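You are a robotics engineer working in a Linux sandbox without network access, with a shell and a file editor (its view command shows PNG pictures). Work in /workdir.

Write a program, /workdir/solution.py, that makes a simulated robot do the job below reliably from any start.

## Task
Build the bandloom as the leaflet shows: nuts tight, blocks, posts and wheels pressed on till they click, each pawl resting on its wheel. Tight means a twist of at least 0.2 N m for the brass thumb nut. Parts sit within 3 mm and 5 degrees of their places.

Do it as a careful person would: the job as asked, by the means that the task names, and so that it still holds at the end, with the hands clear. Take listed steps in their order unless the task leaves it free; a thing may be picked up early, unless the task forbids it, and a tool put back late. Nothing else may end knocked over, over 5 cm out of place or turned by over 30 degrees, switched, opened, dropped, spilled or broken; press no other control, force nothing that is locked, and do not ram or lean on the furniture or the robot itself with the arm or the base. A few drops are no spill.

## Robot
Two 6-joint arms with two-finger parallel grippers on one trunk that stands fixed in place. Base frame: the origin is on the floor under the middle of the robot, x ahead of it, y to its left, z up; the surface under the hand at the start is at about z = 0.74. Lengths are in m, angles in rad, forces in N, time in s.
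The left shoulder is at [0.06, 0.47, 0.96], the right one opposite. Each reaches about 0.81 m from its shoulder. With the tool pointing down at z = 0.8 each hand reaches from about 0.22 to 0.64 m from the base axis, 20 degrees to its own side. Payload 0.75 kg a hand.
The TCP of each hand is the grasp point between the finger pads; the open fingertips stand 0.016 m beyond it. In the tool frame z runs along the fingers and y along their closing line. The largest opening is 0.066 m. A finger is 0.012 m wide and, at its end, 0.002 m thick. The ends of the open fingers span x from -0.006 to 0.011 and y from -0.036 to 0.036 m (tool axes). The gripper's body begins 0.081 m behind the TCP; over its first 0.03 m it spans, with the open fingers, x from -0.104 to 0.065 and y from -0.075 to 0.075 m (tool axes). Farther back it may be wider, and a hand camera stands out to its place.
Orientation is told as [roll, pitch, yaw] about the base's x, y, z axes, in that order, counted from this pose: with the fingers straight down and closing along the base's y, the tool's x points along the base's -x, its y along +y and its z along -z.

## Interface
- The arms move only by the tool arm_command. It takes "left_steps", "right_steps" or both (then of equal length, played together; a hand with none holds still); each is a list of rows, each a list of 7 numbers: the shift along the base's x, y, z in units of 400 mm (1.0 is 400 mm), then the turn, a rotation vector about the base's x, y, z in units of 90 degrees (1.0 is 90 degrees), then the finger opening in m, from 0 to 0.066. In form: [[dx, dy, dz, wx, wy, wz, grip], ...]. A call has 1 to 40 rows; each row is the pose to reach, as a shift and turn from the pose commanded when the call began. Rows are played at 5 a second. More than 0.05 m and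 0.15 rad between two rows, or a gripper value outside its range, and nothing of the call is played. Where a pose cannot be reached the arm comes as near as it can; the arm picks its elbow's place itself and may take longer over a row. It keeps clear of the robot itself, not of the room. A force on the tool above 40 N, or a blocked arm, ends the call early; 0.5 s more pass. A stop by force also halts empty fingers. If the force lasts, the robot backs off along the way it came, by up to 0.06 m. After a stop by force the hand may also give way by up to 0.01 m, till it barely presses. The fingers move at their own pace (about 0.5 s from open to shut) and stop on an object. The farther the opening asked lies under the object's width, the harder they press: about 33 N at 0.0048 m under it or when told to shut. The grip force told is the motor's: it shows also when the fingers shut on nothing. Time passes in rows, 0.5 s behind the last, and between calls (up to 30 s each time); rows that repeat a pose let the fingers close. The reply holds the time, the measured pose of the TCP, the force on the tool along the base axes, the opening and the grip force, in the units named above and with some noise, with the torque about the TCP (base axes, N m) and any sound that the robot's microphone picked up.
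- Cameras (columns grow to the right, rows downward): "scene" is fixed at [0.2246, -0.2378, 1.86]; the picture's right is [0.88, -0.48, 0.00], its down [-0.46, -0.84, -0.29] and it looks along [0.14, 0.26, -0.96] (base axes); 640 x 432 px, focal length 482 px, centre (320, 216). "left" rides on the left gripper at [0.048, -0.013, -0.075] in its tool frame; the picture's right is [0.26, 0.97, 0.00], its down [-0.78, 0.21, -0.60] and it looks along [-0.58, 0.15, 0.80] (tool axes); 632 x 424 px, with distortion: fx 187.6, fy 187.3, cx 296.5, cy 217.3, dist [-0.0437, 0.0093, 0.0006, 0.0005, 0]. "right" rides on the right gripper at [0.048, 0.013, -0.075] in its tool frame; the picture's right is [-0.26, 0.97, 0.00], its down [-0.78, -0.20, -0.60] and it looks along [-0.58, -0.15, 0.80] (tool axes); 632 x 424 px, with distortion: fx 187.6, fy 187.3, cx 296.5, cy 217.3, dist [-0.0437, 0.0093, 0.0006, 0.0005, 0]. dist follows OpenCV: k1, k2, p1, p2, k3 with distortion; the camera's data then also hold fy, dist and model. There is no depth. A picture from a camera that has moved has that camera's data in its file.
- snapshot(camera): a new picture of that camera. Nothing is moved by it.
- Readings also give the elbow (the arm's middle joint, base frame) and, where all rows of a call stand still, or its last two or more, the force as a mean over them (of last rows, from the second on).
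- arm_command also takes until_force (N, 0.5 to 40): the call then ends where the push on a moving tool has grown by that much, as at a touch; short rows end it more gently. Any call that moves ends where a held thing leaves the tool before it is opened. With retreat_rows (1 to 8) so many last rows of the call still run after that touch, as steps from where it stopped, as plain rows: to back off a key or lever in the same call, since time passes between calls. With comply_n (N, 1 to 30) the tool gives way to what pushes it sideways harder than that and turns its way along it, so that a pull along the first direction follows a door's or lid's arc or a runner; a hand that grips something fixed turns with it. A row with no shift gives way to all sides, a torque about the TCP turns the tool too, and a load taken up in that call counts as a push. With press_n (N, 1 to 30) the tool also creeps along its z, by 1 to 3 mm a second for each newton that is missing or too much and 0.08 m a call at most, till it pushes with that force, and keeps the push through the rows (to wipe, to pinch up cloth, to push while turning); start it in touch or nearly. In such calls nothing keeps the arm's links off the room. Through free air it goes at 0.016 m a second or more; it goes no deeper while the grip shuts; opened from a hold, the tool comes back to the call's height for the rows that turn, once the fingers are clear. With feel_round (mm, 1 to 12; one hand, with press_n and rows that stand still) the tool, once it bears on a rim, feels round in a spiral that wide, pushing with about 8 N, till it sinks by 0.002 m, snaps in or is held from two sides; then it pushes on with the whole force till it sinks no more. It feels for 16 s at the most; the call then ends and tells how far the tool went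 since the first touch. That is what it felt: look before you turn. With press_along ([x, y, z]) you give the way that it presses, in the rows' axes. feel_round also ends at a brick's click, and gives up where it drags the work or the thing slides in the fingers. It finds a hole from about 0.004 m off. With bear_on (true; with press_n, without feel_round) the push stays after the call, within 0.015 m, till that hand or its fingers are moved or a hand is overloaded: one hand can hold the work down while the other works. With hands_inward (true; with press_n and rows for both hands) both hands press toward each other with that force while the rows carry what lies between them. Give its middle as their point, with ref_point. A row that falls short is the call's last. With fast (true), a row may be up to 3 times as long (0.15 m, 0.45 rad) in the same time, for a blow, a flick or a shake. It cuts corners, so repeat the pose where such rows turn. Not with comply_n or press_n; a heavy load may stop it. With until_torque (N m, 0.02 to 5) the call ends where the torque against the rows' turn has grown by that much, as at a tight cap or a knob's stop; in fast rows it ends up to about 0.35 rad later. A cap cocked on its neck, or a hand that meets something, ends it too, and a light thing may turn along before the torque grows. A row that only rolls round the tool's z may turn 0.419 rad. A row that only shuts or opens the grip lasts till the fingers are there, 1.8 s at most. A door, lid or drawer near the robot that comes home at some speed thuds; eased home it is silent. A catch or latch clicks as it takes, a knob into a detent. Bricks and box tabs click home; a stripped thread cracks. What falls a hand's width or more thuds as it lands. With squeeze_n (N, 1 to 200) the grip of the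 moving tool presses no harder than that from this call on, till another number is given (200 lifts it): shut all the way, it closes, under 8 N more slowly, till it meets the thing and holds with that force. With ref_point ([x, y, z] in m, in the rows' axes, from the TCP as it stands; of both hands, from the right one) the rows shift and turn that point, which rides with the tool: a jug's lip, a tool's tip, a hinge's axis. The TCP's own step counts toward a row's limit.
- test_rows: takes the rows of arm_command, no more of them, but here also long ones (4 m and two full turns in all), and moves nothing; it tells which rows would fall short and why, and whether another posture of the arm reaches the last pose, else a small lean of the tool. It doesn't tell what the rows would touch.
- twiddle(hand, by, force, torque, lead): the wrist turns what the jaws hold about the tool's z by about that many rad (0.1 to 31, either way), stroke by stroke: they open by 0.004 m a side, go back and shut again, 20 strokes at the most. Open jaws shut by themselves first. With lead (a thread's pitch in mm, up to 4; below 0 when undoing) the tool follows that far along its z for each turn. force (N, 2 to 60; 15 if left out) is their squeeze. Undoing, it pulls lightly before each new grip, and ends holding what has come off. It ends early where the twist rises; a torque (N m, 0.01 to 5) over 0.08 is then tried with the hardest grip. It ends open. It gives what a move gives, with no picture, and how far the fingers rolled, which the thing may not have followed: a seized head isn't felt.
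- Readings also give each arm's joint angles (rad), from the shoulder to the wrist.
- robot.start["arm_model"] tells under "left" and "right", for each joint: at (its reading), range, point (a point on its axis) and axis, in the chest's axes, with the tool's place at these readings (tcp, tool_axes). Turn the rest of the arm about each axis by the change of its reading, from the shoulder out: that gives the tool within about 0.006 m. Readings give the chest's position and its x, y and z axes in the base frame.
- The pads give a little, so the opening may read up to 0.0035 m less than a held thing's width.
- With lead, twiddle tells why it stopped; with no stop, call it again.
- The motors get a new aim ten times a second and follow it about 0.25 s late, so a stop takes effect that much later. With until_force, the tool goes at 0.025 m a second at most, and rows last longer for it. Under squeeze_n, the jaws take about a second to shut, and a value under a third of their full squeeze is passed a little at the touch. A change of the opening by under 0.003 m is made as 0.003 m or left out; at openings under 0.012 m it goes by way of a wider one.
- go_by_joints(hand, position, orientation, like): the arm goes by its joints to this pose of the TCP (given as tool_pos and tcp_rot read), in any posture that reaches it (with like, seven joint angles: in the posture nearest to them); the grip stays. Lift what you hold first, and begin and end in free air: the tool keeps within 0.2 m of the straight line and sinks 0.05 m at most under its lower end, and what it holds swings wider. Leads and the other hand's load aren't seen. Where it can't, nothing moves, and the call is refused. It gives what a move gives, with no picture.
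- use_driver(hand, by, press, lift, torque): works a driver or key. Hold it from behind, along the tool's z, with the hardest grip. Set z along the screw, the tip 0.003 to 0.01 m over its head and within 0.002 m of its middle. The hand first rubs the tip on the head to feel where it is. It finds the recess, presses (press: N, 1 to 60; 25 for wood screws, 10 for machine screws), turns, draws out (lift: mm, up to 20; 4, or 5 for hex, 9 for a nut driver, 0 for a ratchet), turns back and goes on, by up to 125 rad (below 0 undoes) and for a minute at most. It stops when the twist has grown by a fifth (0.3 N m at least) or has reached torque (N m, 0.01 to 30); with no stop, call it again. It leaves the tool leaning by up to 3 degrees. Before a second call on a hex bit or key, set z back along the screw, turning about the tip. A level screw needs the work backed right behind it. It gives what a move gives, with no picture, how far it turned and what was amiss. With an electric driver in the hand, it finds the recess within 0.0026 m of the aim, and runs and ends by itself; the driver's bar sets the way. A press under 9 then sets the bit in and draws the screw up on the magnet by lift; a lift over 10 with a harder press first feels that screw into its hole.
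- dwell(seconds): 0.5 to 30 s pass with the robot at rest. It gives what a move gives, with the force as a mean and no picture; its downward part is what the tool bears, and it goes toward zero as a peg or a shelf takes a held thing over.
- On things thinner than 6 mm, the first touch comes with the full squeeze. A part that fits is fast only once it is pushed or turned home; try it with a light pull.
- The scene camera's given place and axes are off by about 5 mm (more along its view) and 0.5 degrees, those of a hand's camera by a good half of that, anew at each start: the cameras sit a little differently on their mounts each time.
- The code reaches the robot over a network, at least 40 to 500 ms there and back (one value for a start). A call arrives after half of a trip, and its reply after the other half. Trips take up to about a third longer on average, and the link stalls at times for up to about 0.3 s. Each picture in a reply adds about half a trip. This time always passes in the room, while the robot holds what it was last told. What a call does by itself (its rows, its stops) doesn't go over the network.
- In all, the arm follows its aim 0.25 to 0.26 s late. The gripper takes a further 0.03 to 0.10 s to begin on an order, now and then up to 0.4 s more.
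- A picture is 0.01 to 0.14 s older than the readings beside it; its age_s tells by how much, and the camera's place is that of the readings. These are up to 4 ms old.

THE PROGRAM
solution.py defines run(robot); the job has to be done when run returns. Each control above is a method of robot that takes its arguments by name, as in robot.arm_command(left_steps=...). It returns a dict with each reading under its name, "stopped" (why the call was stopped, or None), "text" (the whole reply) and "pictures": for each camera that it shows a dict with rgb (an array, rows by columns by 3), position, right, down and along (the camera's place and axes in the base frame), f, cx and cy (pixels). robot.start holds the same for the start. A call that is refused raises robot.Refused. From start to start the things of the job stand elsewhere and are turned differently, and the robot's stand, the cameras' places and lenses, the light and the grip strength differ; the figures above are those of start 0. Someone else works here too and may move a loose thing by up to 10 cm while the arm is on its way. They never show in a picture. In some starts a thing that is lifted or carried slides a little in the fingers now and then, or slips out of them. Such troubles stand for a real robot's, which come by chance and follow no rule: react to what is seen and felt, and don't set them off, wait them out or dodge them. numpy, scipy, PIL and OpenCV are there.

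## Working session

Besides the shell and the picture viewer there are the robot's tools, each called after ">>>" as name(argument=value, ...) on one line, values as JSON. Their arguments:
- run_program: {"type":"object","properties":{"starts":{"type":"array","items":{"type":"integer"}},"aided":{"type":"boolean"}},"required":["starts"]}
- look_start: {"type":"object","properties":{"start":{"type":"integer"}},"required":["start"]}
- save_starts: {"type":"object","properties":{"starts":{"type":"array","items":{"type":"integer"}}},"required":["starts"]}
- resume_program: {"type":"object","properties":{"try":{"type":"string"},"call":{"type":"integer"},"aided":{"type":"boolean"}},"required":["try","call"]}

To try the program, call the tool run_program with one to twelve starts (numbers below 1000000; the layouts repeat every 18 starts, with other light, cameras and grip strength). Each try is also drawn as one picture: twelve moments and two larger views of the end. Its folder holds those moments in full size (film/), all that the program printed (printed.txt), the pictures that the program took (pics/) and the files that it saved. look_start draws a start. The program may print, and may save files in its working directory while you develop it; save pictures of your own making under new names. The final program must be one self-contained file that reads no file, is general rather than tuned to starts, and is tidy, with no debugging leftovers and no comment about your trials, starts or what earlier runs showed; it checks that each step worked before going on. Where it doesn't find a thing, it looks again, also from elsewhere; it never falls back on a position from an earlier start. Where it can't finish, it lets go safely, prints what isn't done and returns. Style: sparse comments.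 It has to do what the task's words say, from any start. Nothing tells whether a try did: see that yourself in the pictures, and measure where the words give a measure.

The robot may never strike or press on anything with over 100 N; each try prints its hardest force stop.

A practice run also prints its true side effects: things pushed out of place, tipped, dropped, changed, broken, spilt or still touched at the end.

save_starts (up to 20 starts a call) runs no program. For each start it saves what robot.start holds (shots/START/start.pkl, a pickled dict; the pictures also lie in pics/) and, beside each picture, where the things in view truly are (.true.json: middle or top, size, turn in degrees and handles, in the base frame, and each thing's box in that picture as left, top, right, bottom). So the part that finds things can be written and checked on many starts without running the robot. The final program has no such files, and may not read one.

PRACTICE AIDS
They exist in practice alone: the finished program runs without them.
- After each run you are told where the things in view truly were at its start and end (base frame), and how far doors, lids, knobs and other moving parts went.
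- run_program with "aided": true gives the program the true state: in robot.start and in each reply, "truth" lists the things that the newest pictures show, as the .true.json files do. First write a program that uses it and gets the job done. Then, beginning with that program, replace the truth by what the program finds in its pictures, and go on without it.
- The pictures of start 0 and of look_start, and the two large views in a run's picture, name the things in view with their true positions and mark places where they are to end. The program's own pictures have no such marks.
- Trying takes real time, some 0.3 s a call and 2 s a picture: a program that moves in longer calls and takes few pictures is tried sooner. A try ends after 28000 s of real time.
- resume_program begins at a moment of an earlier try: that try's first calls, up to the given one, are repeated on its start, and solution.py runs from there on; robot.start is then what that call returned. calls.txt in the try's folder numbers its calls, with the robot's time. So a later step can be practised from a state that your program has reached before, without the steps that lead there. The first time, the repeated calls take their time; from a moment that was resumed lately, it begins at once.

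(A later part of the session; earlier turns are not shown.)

```bash
cd /workdir && wc -l src/*.py && cat src/a_geom.py src/b_parts.py
```

```text
   276 src/a_geom.py
   195 src/b_parts.py
   246 src/c_see.py
   220 src/d_arm.py
   105 src/e_calibrate.py
   295 src/f_find.py
   101 src/g_room.py
   211 src/h_plan.py
   282 src/i_eyes.py
   193 src/j_hands.py
   327 src/k_build.py
    71 src/l_run.py
  2522 total
"""Builds the bandloom, passing parts from hand to hand until they lie right for their places.

Parts are found by fitting their edge models to the pictures. Lengths are in metres, shapes are given in millimetres.
"""
import contextlib
import copy
import functools
import itertools
import re

import cv2
import numpy as np
from scipy.linalg import block_diag
from scipy.optimize import linprog
from scipy.spatial import ConvexHull, KDTree
from scipy.spatial.transform import Rotation

MM = 1e-3
PI = np.pi
EX, EY, EZ = np.eye(3)


# ---------------------------------------------------------------- rigid motions

def unit(v):
    v = np.asarray(v, float)
    return v / np.maximum(np.linalg.norm(v, axis=-1, keepdims=True), 1e-12)


def norm(v):
    return float(np.linalg.norm(v))


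def expm(w):
    w = np.array(w, float)
    if w.ndim == 1:
        return cv2.Rodrigues(w)[0]
    return Rotation.from_rotvec(w.reshape(-1, 3)).as_matrix().reshape(w.shape + (3,))


def logm(R):
    return Rotation.from_matrix(R).as_rotvec()


def pose(R=np.eye(3), p=np.zeros(3)):
    """One pose, or a stack of them; the helpers below take stacks too."""
    p = np.asarray(p)
    T = np.zeros(max(R.shape[:-2], p.shape[:-1], key=len) + (4, 4))
    T[..., :3, :3], T[..., :3, 3], T[..., 3, 3] = R, p, 1
    return T


def shift(x=0.0, y=0.0, z=0.0):
    return pose(p=(x, y, z))


def at_mm(x=0.0, y=0.0, z=0.0):
    return shift(x * MM, y * MM, z * MM)


def turn(axis, angle):
    return pose(expm(np.multiply.outer(angle, axis)))


def inv(T):
    R = np.swapaxes(T[..., :3, :3], -1, -2)
    return pose(R, -(R @ T[..., :3, 3:])[..., 0])


def apply(T, P):
    P = np.asarray(P)
    return P @ np.swapaxes(T[..., :3, :3], -1, -2) + (T[..., :3, 3] if P.ndim == 1 else T[..., None, :3, 3])


def moved(T, d):
    return pose(T[..., :3, :3], T[..., :3, 3] + d)


def nudged(T, x):
    """T shifted by x[:3] and turned by x[3:] about its own origin, both in world axes."""
    return pose(expm(x[..., 3:]) @ T[..., :3, :3], T[..., :3, 3] + x[..., :3])


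def diff(A, B):
    """The x for which nudged(B, x) is A."""
    return np.concatenate([A[..., :3, 3] - B[..., :3, 3], logm(A[..., :3, :3] @ np.swapaxes(B[..., :3, :3], -1, -2))], -1)


def between(A, B, s):
    return nudged(A, np.multiply.outer(s, diff(B, A)))


def grid(*axes):
    return np.stack(np.meshgrid(*axes, indexing='ij'), -1).reshape(-1, len(axes))


def best_of(scores):
    return np.unravel_index(np.argmax(scores), np.shape(scores))


def heading(v):
    return float(np.arctan2(v[1], v[0]))


def angle(a, b):
    return np.arccos(np.clip((unit(a) * unit(b)).sum(-1), -1, 1))


def swing(a, b):
    """The least rotation that takes the direction a to b."""
    axis = np.cross(a, b)
    return expm(unit(axis if norm(axis) > 1e-9 else np.cross(a, (0.6, 0.64, 0.48))) * angle(a, b))


# ---------------------------------------------------------------- shapes

UPRIGHT = turn(EX, PI / 2)


class Shape:
    """Convex pieces for sight lines and collisions, and sampled edges for matching pictures."""

    def __init__(self, step=2.0):
        self.step = step
        self.hulls, self.rows, self.lines, self.skins = [], [], 0, {}

    def count(self, length):
        return max(1, int(round(length / self.step)))

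    def edge(self, a, b, n1, n2, smooth=False, line=None):
        n = self.count(norm(b - a) / MM)
        self.lines += line is None
        P = a + (np.arange(n)[:, None] + 0.5) / n * (b - a)
        rest = np.r_[unit(b - a), n1, n2, smooth, self.lines, norm(b - a) / n]
        self.rows.append(np.c_[P, np.tile(rest, (n, 1))])

    def prism(self, outline, z0, z1, at=np.eye(4), solid=True, hole=False):
        """A counter-clockwise outline drawn out from z0 to z1."""
        Q = np.array(outline, float)
        lo, hi = (apply(at, np.c_[Q, np.full(len(Q), z)] * MM) for z in (z0, z1))
        up = at[:3, 2]
        N = np.cross(unit(np.roll(lo, -1, 0) - lo), up) * (-1 if hole else 1)
        for P, cap in ((lo, -up), (hi, up)):
            for i in range(len(Q)):
                self.edge(P[i], P[(i + 1) % len(Q)], N[i], cap, line=None if N[i] @ N[i - 1] < 0.9 or i == 0 else 0)
        for i in range(len(Q)):
            self.edge(lo[i], hi[i], N[i - 1], N[i], smooth=N[i] @ N[i - 1] > 0.9)
        if solid and not hole:
            for piece in convex_pieces(Q):
                self.hulls.append(np.r_[lo[piece], hi[piece]])
        return self

    def box(self, x0, x1, y0, y1, z0, z1, at=np.eye(4), **how):
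        return self.prism([(x0, y0), (x1, y0), (x1, y1), (x0, y1)], z0, z1, at, **how)

    def lathe(self, profile, at=np.eye(4), solid=True):
        """A profile of (radius, height) pairs, from the bottom up, turned round z."""
        Q = np.array(profile, float)
        n = int(np.clip(8 * round(Q[:, 0].max() / 2.5), 16, 40))
        D = unit(np.diff(np.r_[[[0, Q[0, 1]]], Q, [[0, Q[-1, 1]]]], axis=0))

        def ring(r, z, a, origin=1.0):
            return np.c_[r * np.cos(a), r * np.sin(a), np.full(len(a), z)] @ at[:3, :3].T + at[:3, 3] * origin

        a = np.arange(n + 1) * 2 * PI / n
        N = [ring(d[1], -d[0], a + PI / n, 0.0) for d in D]
        rings = [ring(r * MM * (1 + 3.3 / n ** 2), z * MM, a) for r, z in Q]
        for k, P in enumerate(rings):
            for i in range(n):
                self.edge(P[i], P[i + 1], N[k][i], N[k + 1][i], line=0 if i else None)
            if k and Q[k, 1] > Q[k - 1, 1] + 0.01:
                for i in range(n):
                    self.edge(rings[k - 1][i + 1], P[i + 1], N[k][i], N[k][i + 1], smooth=True)
                if solid:
                    self.hulls.append(np.r_[rings[k - 1][:n:n // 8], P[:n:n // 8]] if n < 24 else
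                                      np.concatenate([ring(r * MM, z * MM, np.arange(12) * PI / 6) for r, z in Q[k - 1:k + 1]]))
        return self

    def circle(self, r, z, at=np.eye(4), facing=1):
        """The mouth of a hole."""
        a = np.arange(13) * PI / 6
        P = apply(at, np.c_[r * 1.023 * np.cos(a), r * 1.023 * np.sin(a), np.full(13, z)] * MM)
        for i in range(12):
            self.edge(P[i], P[i + 1], at[:3, 2] * facing, at[:3, 2] * facing, line=0 if i else None)
        return self

    def solid(self, points, at=np.eye(4)):
        self.hulls.append(apply(at, np.array(points, float) * MM))
        return self

    def block(self, xs, ys, zs, at=np.eye(4)):
        """A box that takes up room but has no edges to match."""
        return self.solid(grid(xs, ys, zs), at)

    def done(self):
        E = np.concatenate(self.rows) if self.rows else np.zeros((0, 15))
        self.P, self.T, self.N1, self.N2 = (E[:, i:i + 3] for i in (0, 3, 6, 9))
        self.smooth, self.line, self.length = E[:, 12] > 0, E[:, 13].astype(int), E[:, 14]
        planes = [ConvexHull(h).equations for h in self.hulls]
        planes = [p[np.unique(p.round(5), axis=0, return_index=True)[1]] for p in planes]
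        self.planes = np.concatenate(planes).astype(np.float32)
        self.first = np.cumsum([0] + [len(p) for p in planes[:-1]])
        self.corners = np.concatenate(self.hulls)
        self.corners = self.corners[ConvexHull(self.corners).vertices]
        self.lo, self.hi = self.corners.min(0), self.corners.max(0)
        self.middle = (self.lo + self.hi) / 2
        self.exposed = self.distance(self.P + (self.N1 + self.N2) * 3e-4) > -1e-4 if len(self.hulls) > 1 else np.ones(len(E), bool)
        self.radius = np.linalg.norm(self.corners - self.middle, axis=1).max()
        return self

    def skin(self, spacing):
        """Points all over the surface."""
        if spacing not in self.skins:
            corners, points = np.concatenate(self.hulls), []
            for h in self.hulls:
                for a, b, c in h[ConvexHull(h).simplices]:
                    n = int(1.5 * max(norm(a - b), norm(b - c), norm(a - c)) / spacing) + 1
                    i, j = np.triu_indices(n + 1)
                    points.append(a + np.outer(i, b - a) / n + np.outer(n - j, c - a) / n)
            P = np.concatenate([P[self.distance(P) > -1e-4] for P in [corners] + points])
            P = P[np.unique(np.floor(P / spacing + 0.37), axis=0, return_index=True)[1]]
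            self.skins[spacing] = np.unique(np.r_[self.corners, P], axis=0)
        return self.skins[spacing]

    def distance(self, P):
        """A lower bound of each point's distance to the shape, negative inside."""
        d = self.planes[:, :3] @ P.T.astype(np.float32) + self.planes[:, 3:]
        return np.maximum.reduceat(d, self.first, axis=0).min(0)

    def hides(self, P, eye, grow=-0.00025):
        """Which of the sight lines from the eye to P pass through the shape."""
        out = np.zeros(len(P), bool)
        ray = P - eye
        with np.errstate(divide='ignore', invalid='ignore'):
            u, v = (self.lo - abs(grow) - eye) / ray, (self.hi + abs(grow) - eye) / ray
            near = np.flatnonzero(np.fmax(np.minimum(u, v).max(1), 0) < np.fmin(np.maximum(u, v).min(1), 1))
            if len(near):
                a = (self.planes[:, :3] @ eye + self.planes[:, 3] - grow).astype(np.float32)[:, None]
                b = self.planes[:, :3] @ ray[near].T.astype(np.float32) + np.float32(1e-12)
                t = -a / b
                enter = np.maximum.reduceat(np.where(b < 0, t, 0), self.first, axis=0)
                leave = np.minimum.reduceat(np.where(b > 0, t, 1), self.first, axis=0)
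                out[near] = (np.maximum(enter, 0) < np.minimum(leave, 1)).any(0)
        return out


def convex_pieces(Q):
    """Index lists of convex polygons that tile the counter-clockwise outline Q."""
    def bend(a, b, c):
        return (b[0] - a[0]) * (c[1] - b[1]) - (b[1] - a[1]) * (c[0] - b[0])

    def convex(ids):
        return all(bend(Q[ids[i - 2]], Q[ids[i - 1]], Q[ids[i]]) > -1e-9 for i in range(len(ids)))

    left, pieces = list(range(len(Q))), []
    while not convex(left):
        ears = []
        for i in range(len(left)):
            a, b, c = ids = left[i - 1], left[i], left[(i + 1) % len(left)]
            if bend(Q[a], Q[b], Q[c]) > 1e-9 and not any(
                    min(bend(Q[a], Q[b], Q[j]), bend(Q[b], Q[c], Q[j]), bend(Q[c], Q[a], Q[j])) > -1e-9
                    for j in left if j not in ids):
                ears.append((norm(Q[a] - Q[c]), list(ids)))
        pieces.append(min(ears)[1])
        left.remove(pieces[-1][1])
    pieces.append(left)
    merged = True
    while merged:
        merged = False
        for a, b in itertools.combinations(pieces, 2):
            both = sorted(set(a + b))
            if len(both) == len(a) + len(b) - 2 and convex(both):
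                pieces = [p for p in pieces if p is not a and p is not b] + [both]
                merged = True
                break
    return pieces


# ---------------------------------------------------------------- the kit

TABLE, MAT = 0.740, 0.749
MID = -20.8


def mirrored(half):
    return half + [(-x, z) for x, z in reversed(half)]


def pin(shape, r, z0, z1, at):
    return shape.lathe([(r, z0), (r, z1 - 1), (r - 1, z1)], at)


def plate_shape():
    return Shape(3).box(-152, 152, -115.5, 115.5, -13.3, 0).block((-145, 145), (-108, 108), (-14.8, -13))


def base_shape():
    s = plate_shape()
    for x, y, r, h in PINS:
        pin(s, r, 0, h, at_mm(x, y))
    return s


def side_shape(eared):
    rise = [(92.9, 74.8), (90.9, 88.7), (73.8, 88.7)] if eared else [(79.8, 74.8)]
    half = [(148, 0), (148, 62.8), (138, 74.8), (121.5, 74.8), (121.5, 44.9), (108.5, 44.9), (108.5, 74.8)] + rise + [
        (69.9, 49.8), (61.4, 49.8), (61.4, 39.9), (48.6, 39.9), (48.6, 49.8), (10.4, 49.8), (10.4, 36.9)]
    s = Shape().prism(mirrored(half), -6.7, 6.7, UPRIGHT).box(-85, 85, 6.7, 57, 0, 9.6)
    for x, y in ((-70, 27), (70, 27), (0, 42)):
        s.circle(3.45, 9.6, at_mm(x, y))
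    for x in (-82, 82) if eared else ():
        pin(s, 2.9, 6.7, 25, at_mm(x, 0, 79.5) @ UPRIGHT)
    return s


def pawl_shape():
    eye = [(8.6 * np.cos(a), 8.6 * np.sin(a)) for a in np.linspace(0.565, 2 * PI - 0.694, 16)]
    tooth, tip = [(30, -5.5), (31, -8.4), (34.3, -8.4), (35, -5.5)], [(41.7, -5.5), (41.7, -0.1), (29.4, 1.5)]
    s = Shape(1.5).prism(eye + tooth + tip, -6, 6, solid=False).circle(3.2, 6).circle(3.2, -6, facing=-1)
    for outline in (eye, tooth, [eye[0], eye[-1]] + tip):
        s.solid([(x, y, z) for x, y in outline for z in (-6, 6)])
    return s


def toothed(shape, tooth, count, z0, z1):
    teeth = np.array(tooth) @ turn(EZ, -np.arange(count) * 2 * PI / count)[:, :2, :2]
    for outline in [*teeth, teeth[:, [0, -1]].reshape(-1, 2)]:
        shape.solid([(x, y, z) for x, y in outline for z in (z0, z1)])
    return shape.prism(teeth.reshape(-1, 2), z0, z1, solid=False).done()


def knob_shape():
    return Shape(1.5).lathe([(15.3, 8), (15.3, 25), (12, 28)]).circle(6.2, 0, facing=-1)


def bored(profile, top):
    return Shape(1.5).lathe(profile).circle(3.4, top).circle(3.4, -top, facing=-1)


def mat_shape():
    s = Shape(3).box(-173.3, 173.3, -431.6, 451.6, -9, -1.5).box(-170, 170, -427.8, 448, -1.5, 0)
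    for x, y, a, b, h in SOCKETS:
        s.box(-a, a, -b, b, 0, h, at_mm(x, y), solid=False).box(5.7 - a, a - 5.7, 5.7 - b, b - 5.7, 0, h, at_mm(x, y), hole=True)
    return s


def holder_shape(xs, half_length, inner, outer, h):
    s = Shape(1.5)
    for x in xs:
        s.box(x - half_length, x + half_length, inner, outer, 0, h).box(x - half_length, x + half_length, -outer, -inner, 0, h)
    return s


PINS = ([(x, MID + y, 2.6, 8.3) for x in (-70, 70) for y in (-55, 55)] + [(0, MID + y, 2.8, 20.8) for y in (-40, 40)]
        + [(70, 95.6, 2.8, 46)])
SOCKETS = [(-72.5, -191.7 - 60 * i, 13, 13.6, 17.7) for i in range(4)] + [(x, -408, 16.8, 12.9, 12.8) for x in (58.9, 133.7)]
HALF_TURN = turn(EZ, np.array([0, PI]))
ROUND = turn(EZ, np.arange(24) * PI / 12)
PHASES = turn(EZ, np.arange(8) * PI / 48)
FLANGE = np.array([(-85, 6.7), (85, 57)]) * MM


class Kind:
    """A sort of part: its shape, the turns that leave it the same, how it can lie, and where it can be pinched.

    ups are its own directions that point up at rest, the first `stands` of them firmly.
    A pinch is a point, the closing line and the width. A toothed part has a round shape and a fine one.
    """

    def __init__(self, name, shape, count=0, same=ROUND[:1], ups=(EZ,), stands=1, pinches=(), mass=0.01, centre=None, fine=None):
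        self.name, self.shape, self.fine, self.count, self.same, self.mass = name, shape.done(), fine, count, same, mass
        self.ups, self.stands = unit(ups), stands
        self.pinches = [(np.array(p) * MM, axis, w * MM) for p, axis, w in pinches]
        self.centre = self.shape.middle if centre is None else np.array(centre) * MM
        self.round = len(same) >= len(ROUND)

    def resting(self, up, yaw, xy, level):
        """Poses with the centre over xy and the lowest point on the level."""
        R = expm(np.multiply.outer(yaw, EZ)) @ swing(up, EZ)
        z = level - (self.shape.corners @ up).min() + self.centre @ up
        return pose(R, np.concatenate([xy, np.broadcast_to(z, np.shape(xy)[:-1])[..., None]], -1) - R @ self.centre)

    def nearest(self, T, other):
        """The same placing as T, turned by a symmetry so that it is most like the other pose."""
        options = T @ self.same
        T = options[np.argmax((options[:, :3, :3] * other[:3, :3]).sum((1, 2)))]
        return pose(swing(other[:3, 2], T[:3, 2]) @ other[:3, :3], T[:3, 3]) if self.round else T


SIDE_PINCHES = ([((x, 0, z), EY, 13.4) for x, z in ((0, 26), (-26, 36), (26, 36))] + [((x, 44, 4.8), EZ, 9.6) for x in (-22, 22)]
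                + [((x, 0, 24.9), EZ, 49.8) for x in (-26, 26)])
SIDE_UPS = [EZ, EY, (0, -0.78, -0.62)]
BASE = Kind('base', base_shape(), 1, mass=0.55, centre=(0, 0, -6.6))
PLAIN = Kind('plain side', side_shape(False), 1, ups=SIDE_UPS, pinches=SIDE_PINCHES, mass=0.2, centre=(0, 8, 25))
EARED = Kind('eared side', side_shape(True), 1, ups=SIDE_UPS, pinches=SIDE_PINCHES, mass=0.2, centre=(0, 8, 26))
BRACE = Kind('brace', Shape().prism(mirrored([(74.1, 0), (74.1, 9.8), (89.8, 9.8), (89.8, 0), (99, 0), (99, 21.9)]), -5.7, 5.7, UPRIGHT),
             2, HALF_TURN, [EZ, EY, -EZ], 2, mass=0.03,
             pinches=[((x, 0, 11), axis, w) for x in (-50, -24, 0, 24, 50) for axis, w in ((EY, 11.4), (EZ, 21.9))])
BEAM = Kind('beam', Shape().lathe([(5, -93.4), (6, -92.4), (6, -72.9), (13.2, -72.9), (14.2, -71.9), (14.2, 71.9), (13.2, 72.9), (6, 72.9),
                                   (6, 90), (8.9, 90), (8.9, 92.5), (5.9, 92.5), (5.9, 106.1), (4.9, 107.1)]),
            2, ROUND, [EX], 0, [((0, 0, z), EY, 28.4) for z in (-40, -18, 4, 26, 48)], 0.07, (0, 0, 4))
BLOCK = Kind('block', Shape(1.5).box(-13.7, 13.7, -6.7, 6.7, 0, 14.5).box(-5.9, 5.9, -6.8, 6.8, -17.3, 0),
             4, HALF_TURN, [EY, -EZ, EZ, (0.91, 0, 0.41), EX], 2, centre=(0, 0, 1.8),
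             pinches=[((0, 0, 7.2), EX, 27.4), ((0, 0, 7.2), EY, 13.4), ((0, 0, -9), EX, 11.8), ((0, 0, -9), EY, 13.6), ((0, 0, -1.4), EZ, 31.8)])
POST = Kind('post', Shape(1.5).prism(mirrored([(15.9, 0), (11.9, 63.4), (4.9, 63.4), (4.9, 49.4)]), -7.9, 7.9, UPRIGHT)
            .box(-9.8, 9.8, -6.7, 6.7, -11.7, 0), 2, HALF_TURN, [EY, (1, 0, 0.063), EZ, -EZ], 2, mass=0.02, centre=(0, 0, 23),
            pinches=[((0, 0, z), axis, w) for z in (9, 24, 40, 55) for axis, w in ((EX, 31.8 - 0.126 * z), (EY, 15.8))])
PAWL = Kind('pawl', pawl_shape(), 2, ups=[EZ, -EZ, EY, (-0.2, -1, 0)], stands=2, centre=(11, -1, 0),
            pinches=[((19, -1.4, 0), unit((0.07, 1, 0)), 8.4), ((0, 0, 0), EY, 17.2), ((2, 0, 0), EZ, 12), ((26, -1.8, 0), EZ, 12)])
WHEEL = Kind('wheel', knob_shape().lathe([(22, 0), (22, 8)]), 2, ROUND, [EZ, -EZ, (0.94, 0, -0.33)], 2, mass=0.03, centre=(0, 0, 11),
             pinches=[((0, 0, 18), EY, 30.8), ((0, 0, 4), EY, 46), ((4, 0, 14), EZ, 28)],
             fine=toothed(knob_shape(), [(20.35, -2.77), (23.9, -1.93), (23.6, 2.31), (20.3, 3.0)], 12, 0, 8))
NUT = Kind('nut', bored([(7.4, -7), (7.4, -1.3), (12.7, -1.3), (12.7, 7)], 7), 2, ROUND, [EZ, -EZ, EX], 2, mass=0.04, centre=(0, 0, 1),
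           pinches=[((0, 0, 2.3), EY, 25), ((3, 0, 0), EZ, 14)],
           fine=toothed(bored([(7.4, -7), (7.4, -1.4)], 7), [(12.04, -2.1), (13.3, 0), (12.04, 2.1)], 16, -1.4, 7))
BOBBIN = Kind('bobbin', bored([(16, -27.5), (16, -22.3), (13.7, -22.3), (13.7, 22.3), (16, 22.3), (16, 27.5)], 27.5),
              1, np.r_[ROUND, turn(EX, PI) @ ROUND], [EZ, EX], mass=0.02,
              pinches=[((0, 0, 0), EY, 27.4), ((0, 0, 10), EY, 27.4), ((0, 0, 24), EY, 32), ((2, 0, 0), EZ, 55)])
HEDDLE = Kind('heddle', Shape().box(-100, 100, -3.6, 3.6, 0, 15.9).box(-60.7, 60.7, -3.6, 3.6, -66.2, -54.7)
              .block((-57, 57), (-2, 2), (-54.7, 0)), 1, HALF_TURN, [EY], 0, mass=0.04, centre=(0, 0, -18),
              pinches=[((x, 0, 8), EY, 7.2) for x in (-28, 0, 28)] + [((x, 0, 8), EZ, 15.9) for x in (-72, 72)])
KINDS = [BASE, PLAIN, EARED, HEDDLE, BEAM, BRACE, POST, WHEEL, BOBBIN, BLOCK, NUT, PAWL]

SHEET = Kind('mat', mat_shape())
LEAFLET = Kind('leaflet', Shape(4).box(-150.5, 150.5, -205.5, 205.5, -3, 0), ups=[(0.866, 0, 0.5)])
PLATE = Kind('plate', plate_shape())
CRADLE, STAND = Kind('cradle', holder_shape((-50, 50), 5, 15, 21, 22)), Kind('stand', holder_shape((-45, 45), 5, 4.5, 12, 20))
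FITTINGS = ([(Kind('socket', holder_shape((0,), a, b - 5.7, b, h).block((-a, 5.7 - a), (-b, b), (0, h)).block((a - 5.7, a), (-b, b), (0, h))),
              at_mm(x, y)) for x, y, a, b, h in SOCKETS] + [(CRADLE, at_mm(71, y)) for y in (-193.7, -255.7)] + [(STAND, at_mm(60.7, 205.7))])
HOLDERS = {BLOCK: [at_mm(x, y, h) @ turn(EZ, PI / 2) for x, y, _, _, h in SOCKETS[:4]], POST: [at_mm(x, y, h) for x, y, _, _, h in SOCKETS[4:]],
           BEAM: [T @ at_mm(z=21.3) @ turn(EY, -PI / 2) for kind, T in FITTINGS if kind is CRADLE], HEDDLE: [FITTINGS[-1][1] @ at_mm(z=69)]}
# For each kind: the colour map that shows it, that map's weight, and the merit from which a find is beyond doubt.
LOOKS = {PLAIN: (2, 0.15, 0.65), EARED: (2, 0.15, 0.65), HEDDLE: (2, 0, 0.5), BEAM: (2, 0, 0.65), BRACE: (2, 0.4, 0.95), POST: (2, 0.4, 0.88),
         BLOCK: (2, 0.4, 0.92), PAWL: (2, 0.4, 0.92), NUT: (2, -0.4, 0.85), BOBBIN: (2, -0.4, 0.72), WHEEL: (3, 0.15, 0.63)}


# ---------------------------------------------------------------- the hand

def finger_shape(sign):
    """One finger in the tool's frame, with its pad at y = 0; its edges are the lines on its inner face."""
    def arc(x, y, z, r, a):
        return np.c_[x + r * np.cos(a), y - 0.1 * r * np.sin(a), z + r * np.sin(a)].tolist()

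    rim = [(18.7, 5.8, -37.1), (9.1, -0.3, 15.5), (-1.2, -0.1, 16.1), (-24, 6.1, -49.5)]
    window = [(17, 7.5, -55.4), (-16.7, 6.85, -55.6), (2.5, 1.7, -1.8), (10.4, 6.2, -43.1), (16.7, 7, -49.7)]
    back = [(8.6, 1.7, 16.5), (19.5, 25, -37.5)]
    bulge = arc(19.2, 7.2, -50, 8.3, np.linspace(-1, 0.9, 8))
    holes = [arc(x, 7.6 + 0.02 * x, -61.9, 1.1, np.arange(9) * PI / 4) for x in (-11.1, 0.5, 12.3)]
    s = Shape(1.5)
    for line in [rim, window, back, bulge] + holes:
        P = np.array(line) * (1, sign, 1) * MM
        for a, b in zip(P, P[1:]):
            s.edge(a, b, -sign * EY, -sign * EY)
    root = [rim[0], back[1], (-26, 7, -57), (-26, 27, -57)] + bulge + [(x + 0.4, 27, z) for x, _, z in bulge]
    for points in (rim + back + [(-1.2, 1.7, 16.1), (-24, 27, -49.5)], root, grid((-18, 19.3), (7.9, 28), (-56, -74))):
        s.solid(np.array(points) * (1, sign, 1))
    return s.done()


FINGERS = [finger_shape(1), finger_shape(-1)]
PALM = (Shape().block((-25, 28), (-75, 75), (-100, -70)).block((28, 67), (-25, 25), (-100, -70))
        .block((-118, -25), (-24, 24), (-142, -88)).block((-30, 30), (-32, 32), (-225, -100)).done())
RAIL = Shape().block((-25, 13), (-75, 75), (-100, -73)).done()
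FOREARM = Shape().block((-36, 36), (-40, 40), (-30, 320)).done()
UPPER_ARM = Shape().block((-40, 90), (-55, 55), (0, 335)).done()
LIMBS = {shape: Kind('limb', shape) for shape in FINGERS + [RAIL]}
WIDEST = 0.066


def hand_solids(T, gap):
    return [(PALM, T), (FINGERS[0], T @ shift(y=gap / 2)), (FINGERS[1], T @ shift(y=-gap / 2))]
```

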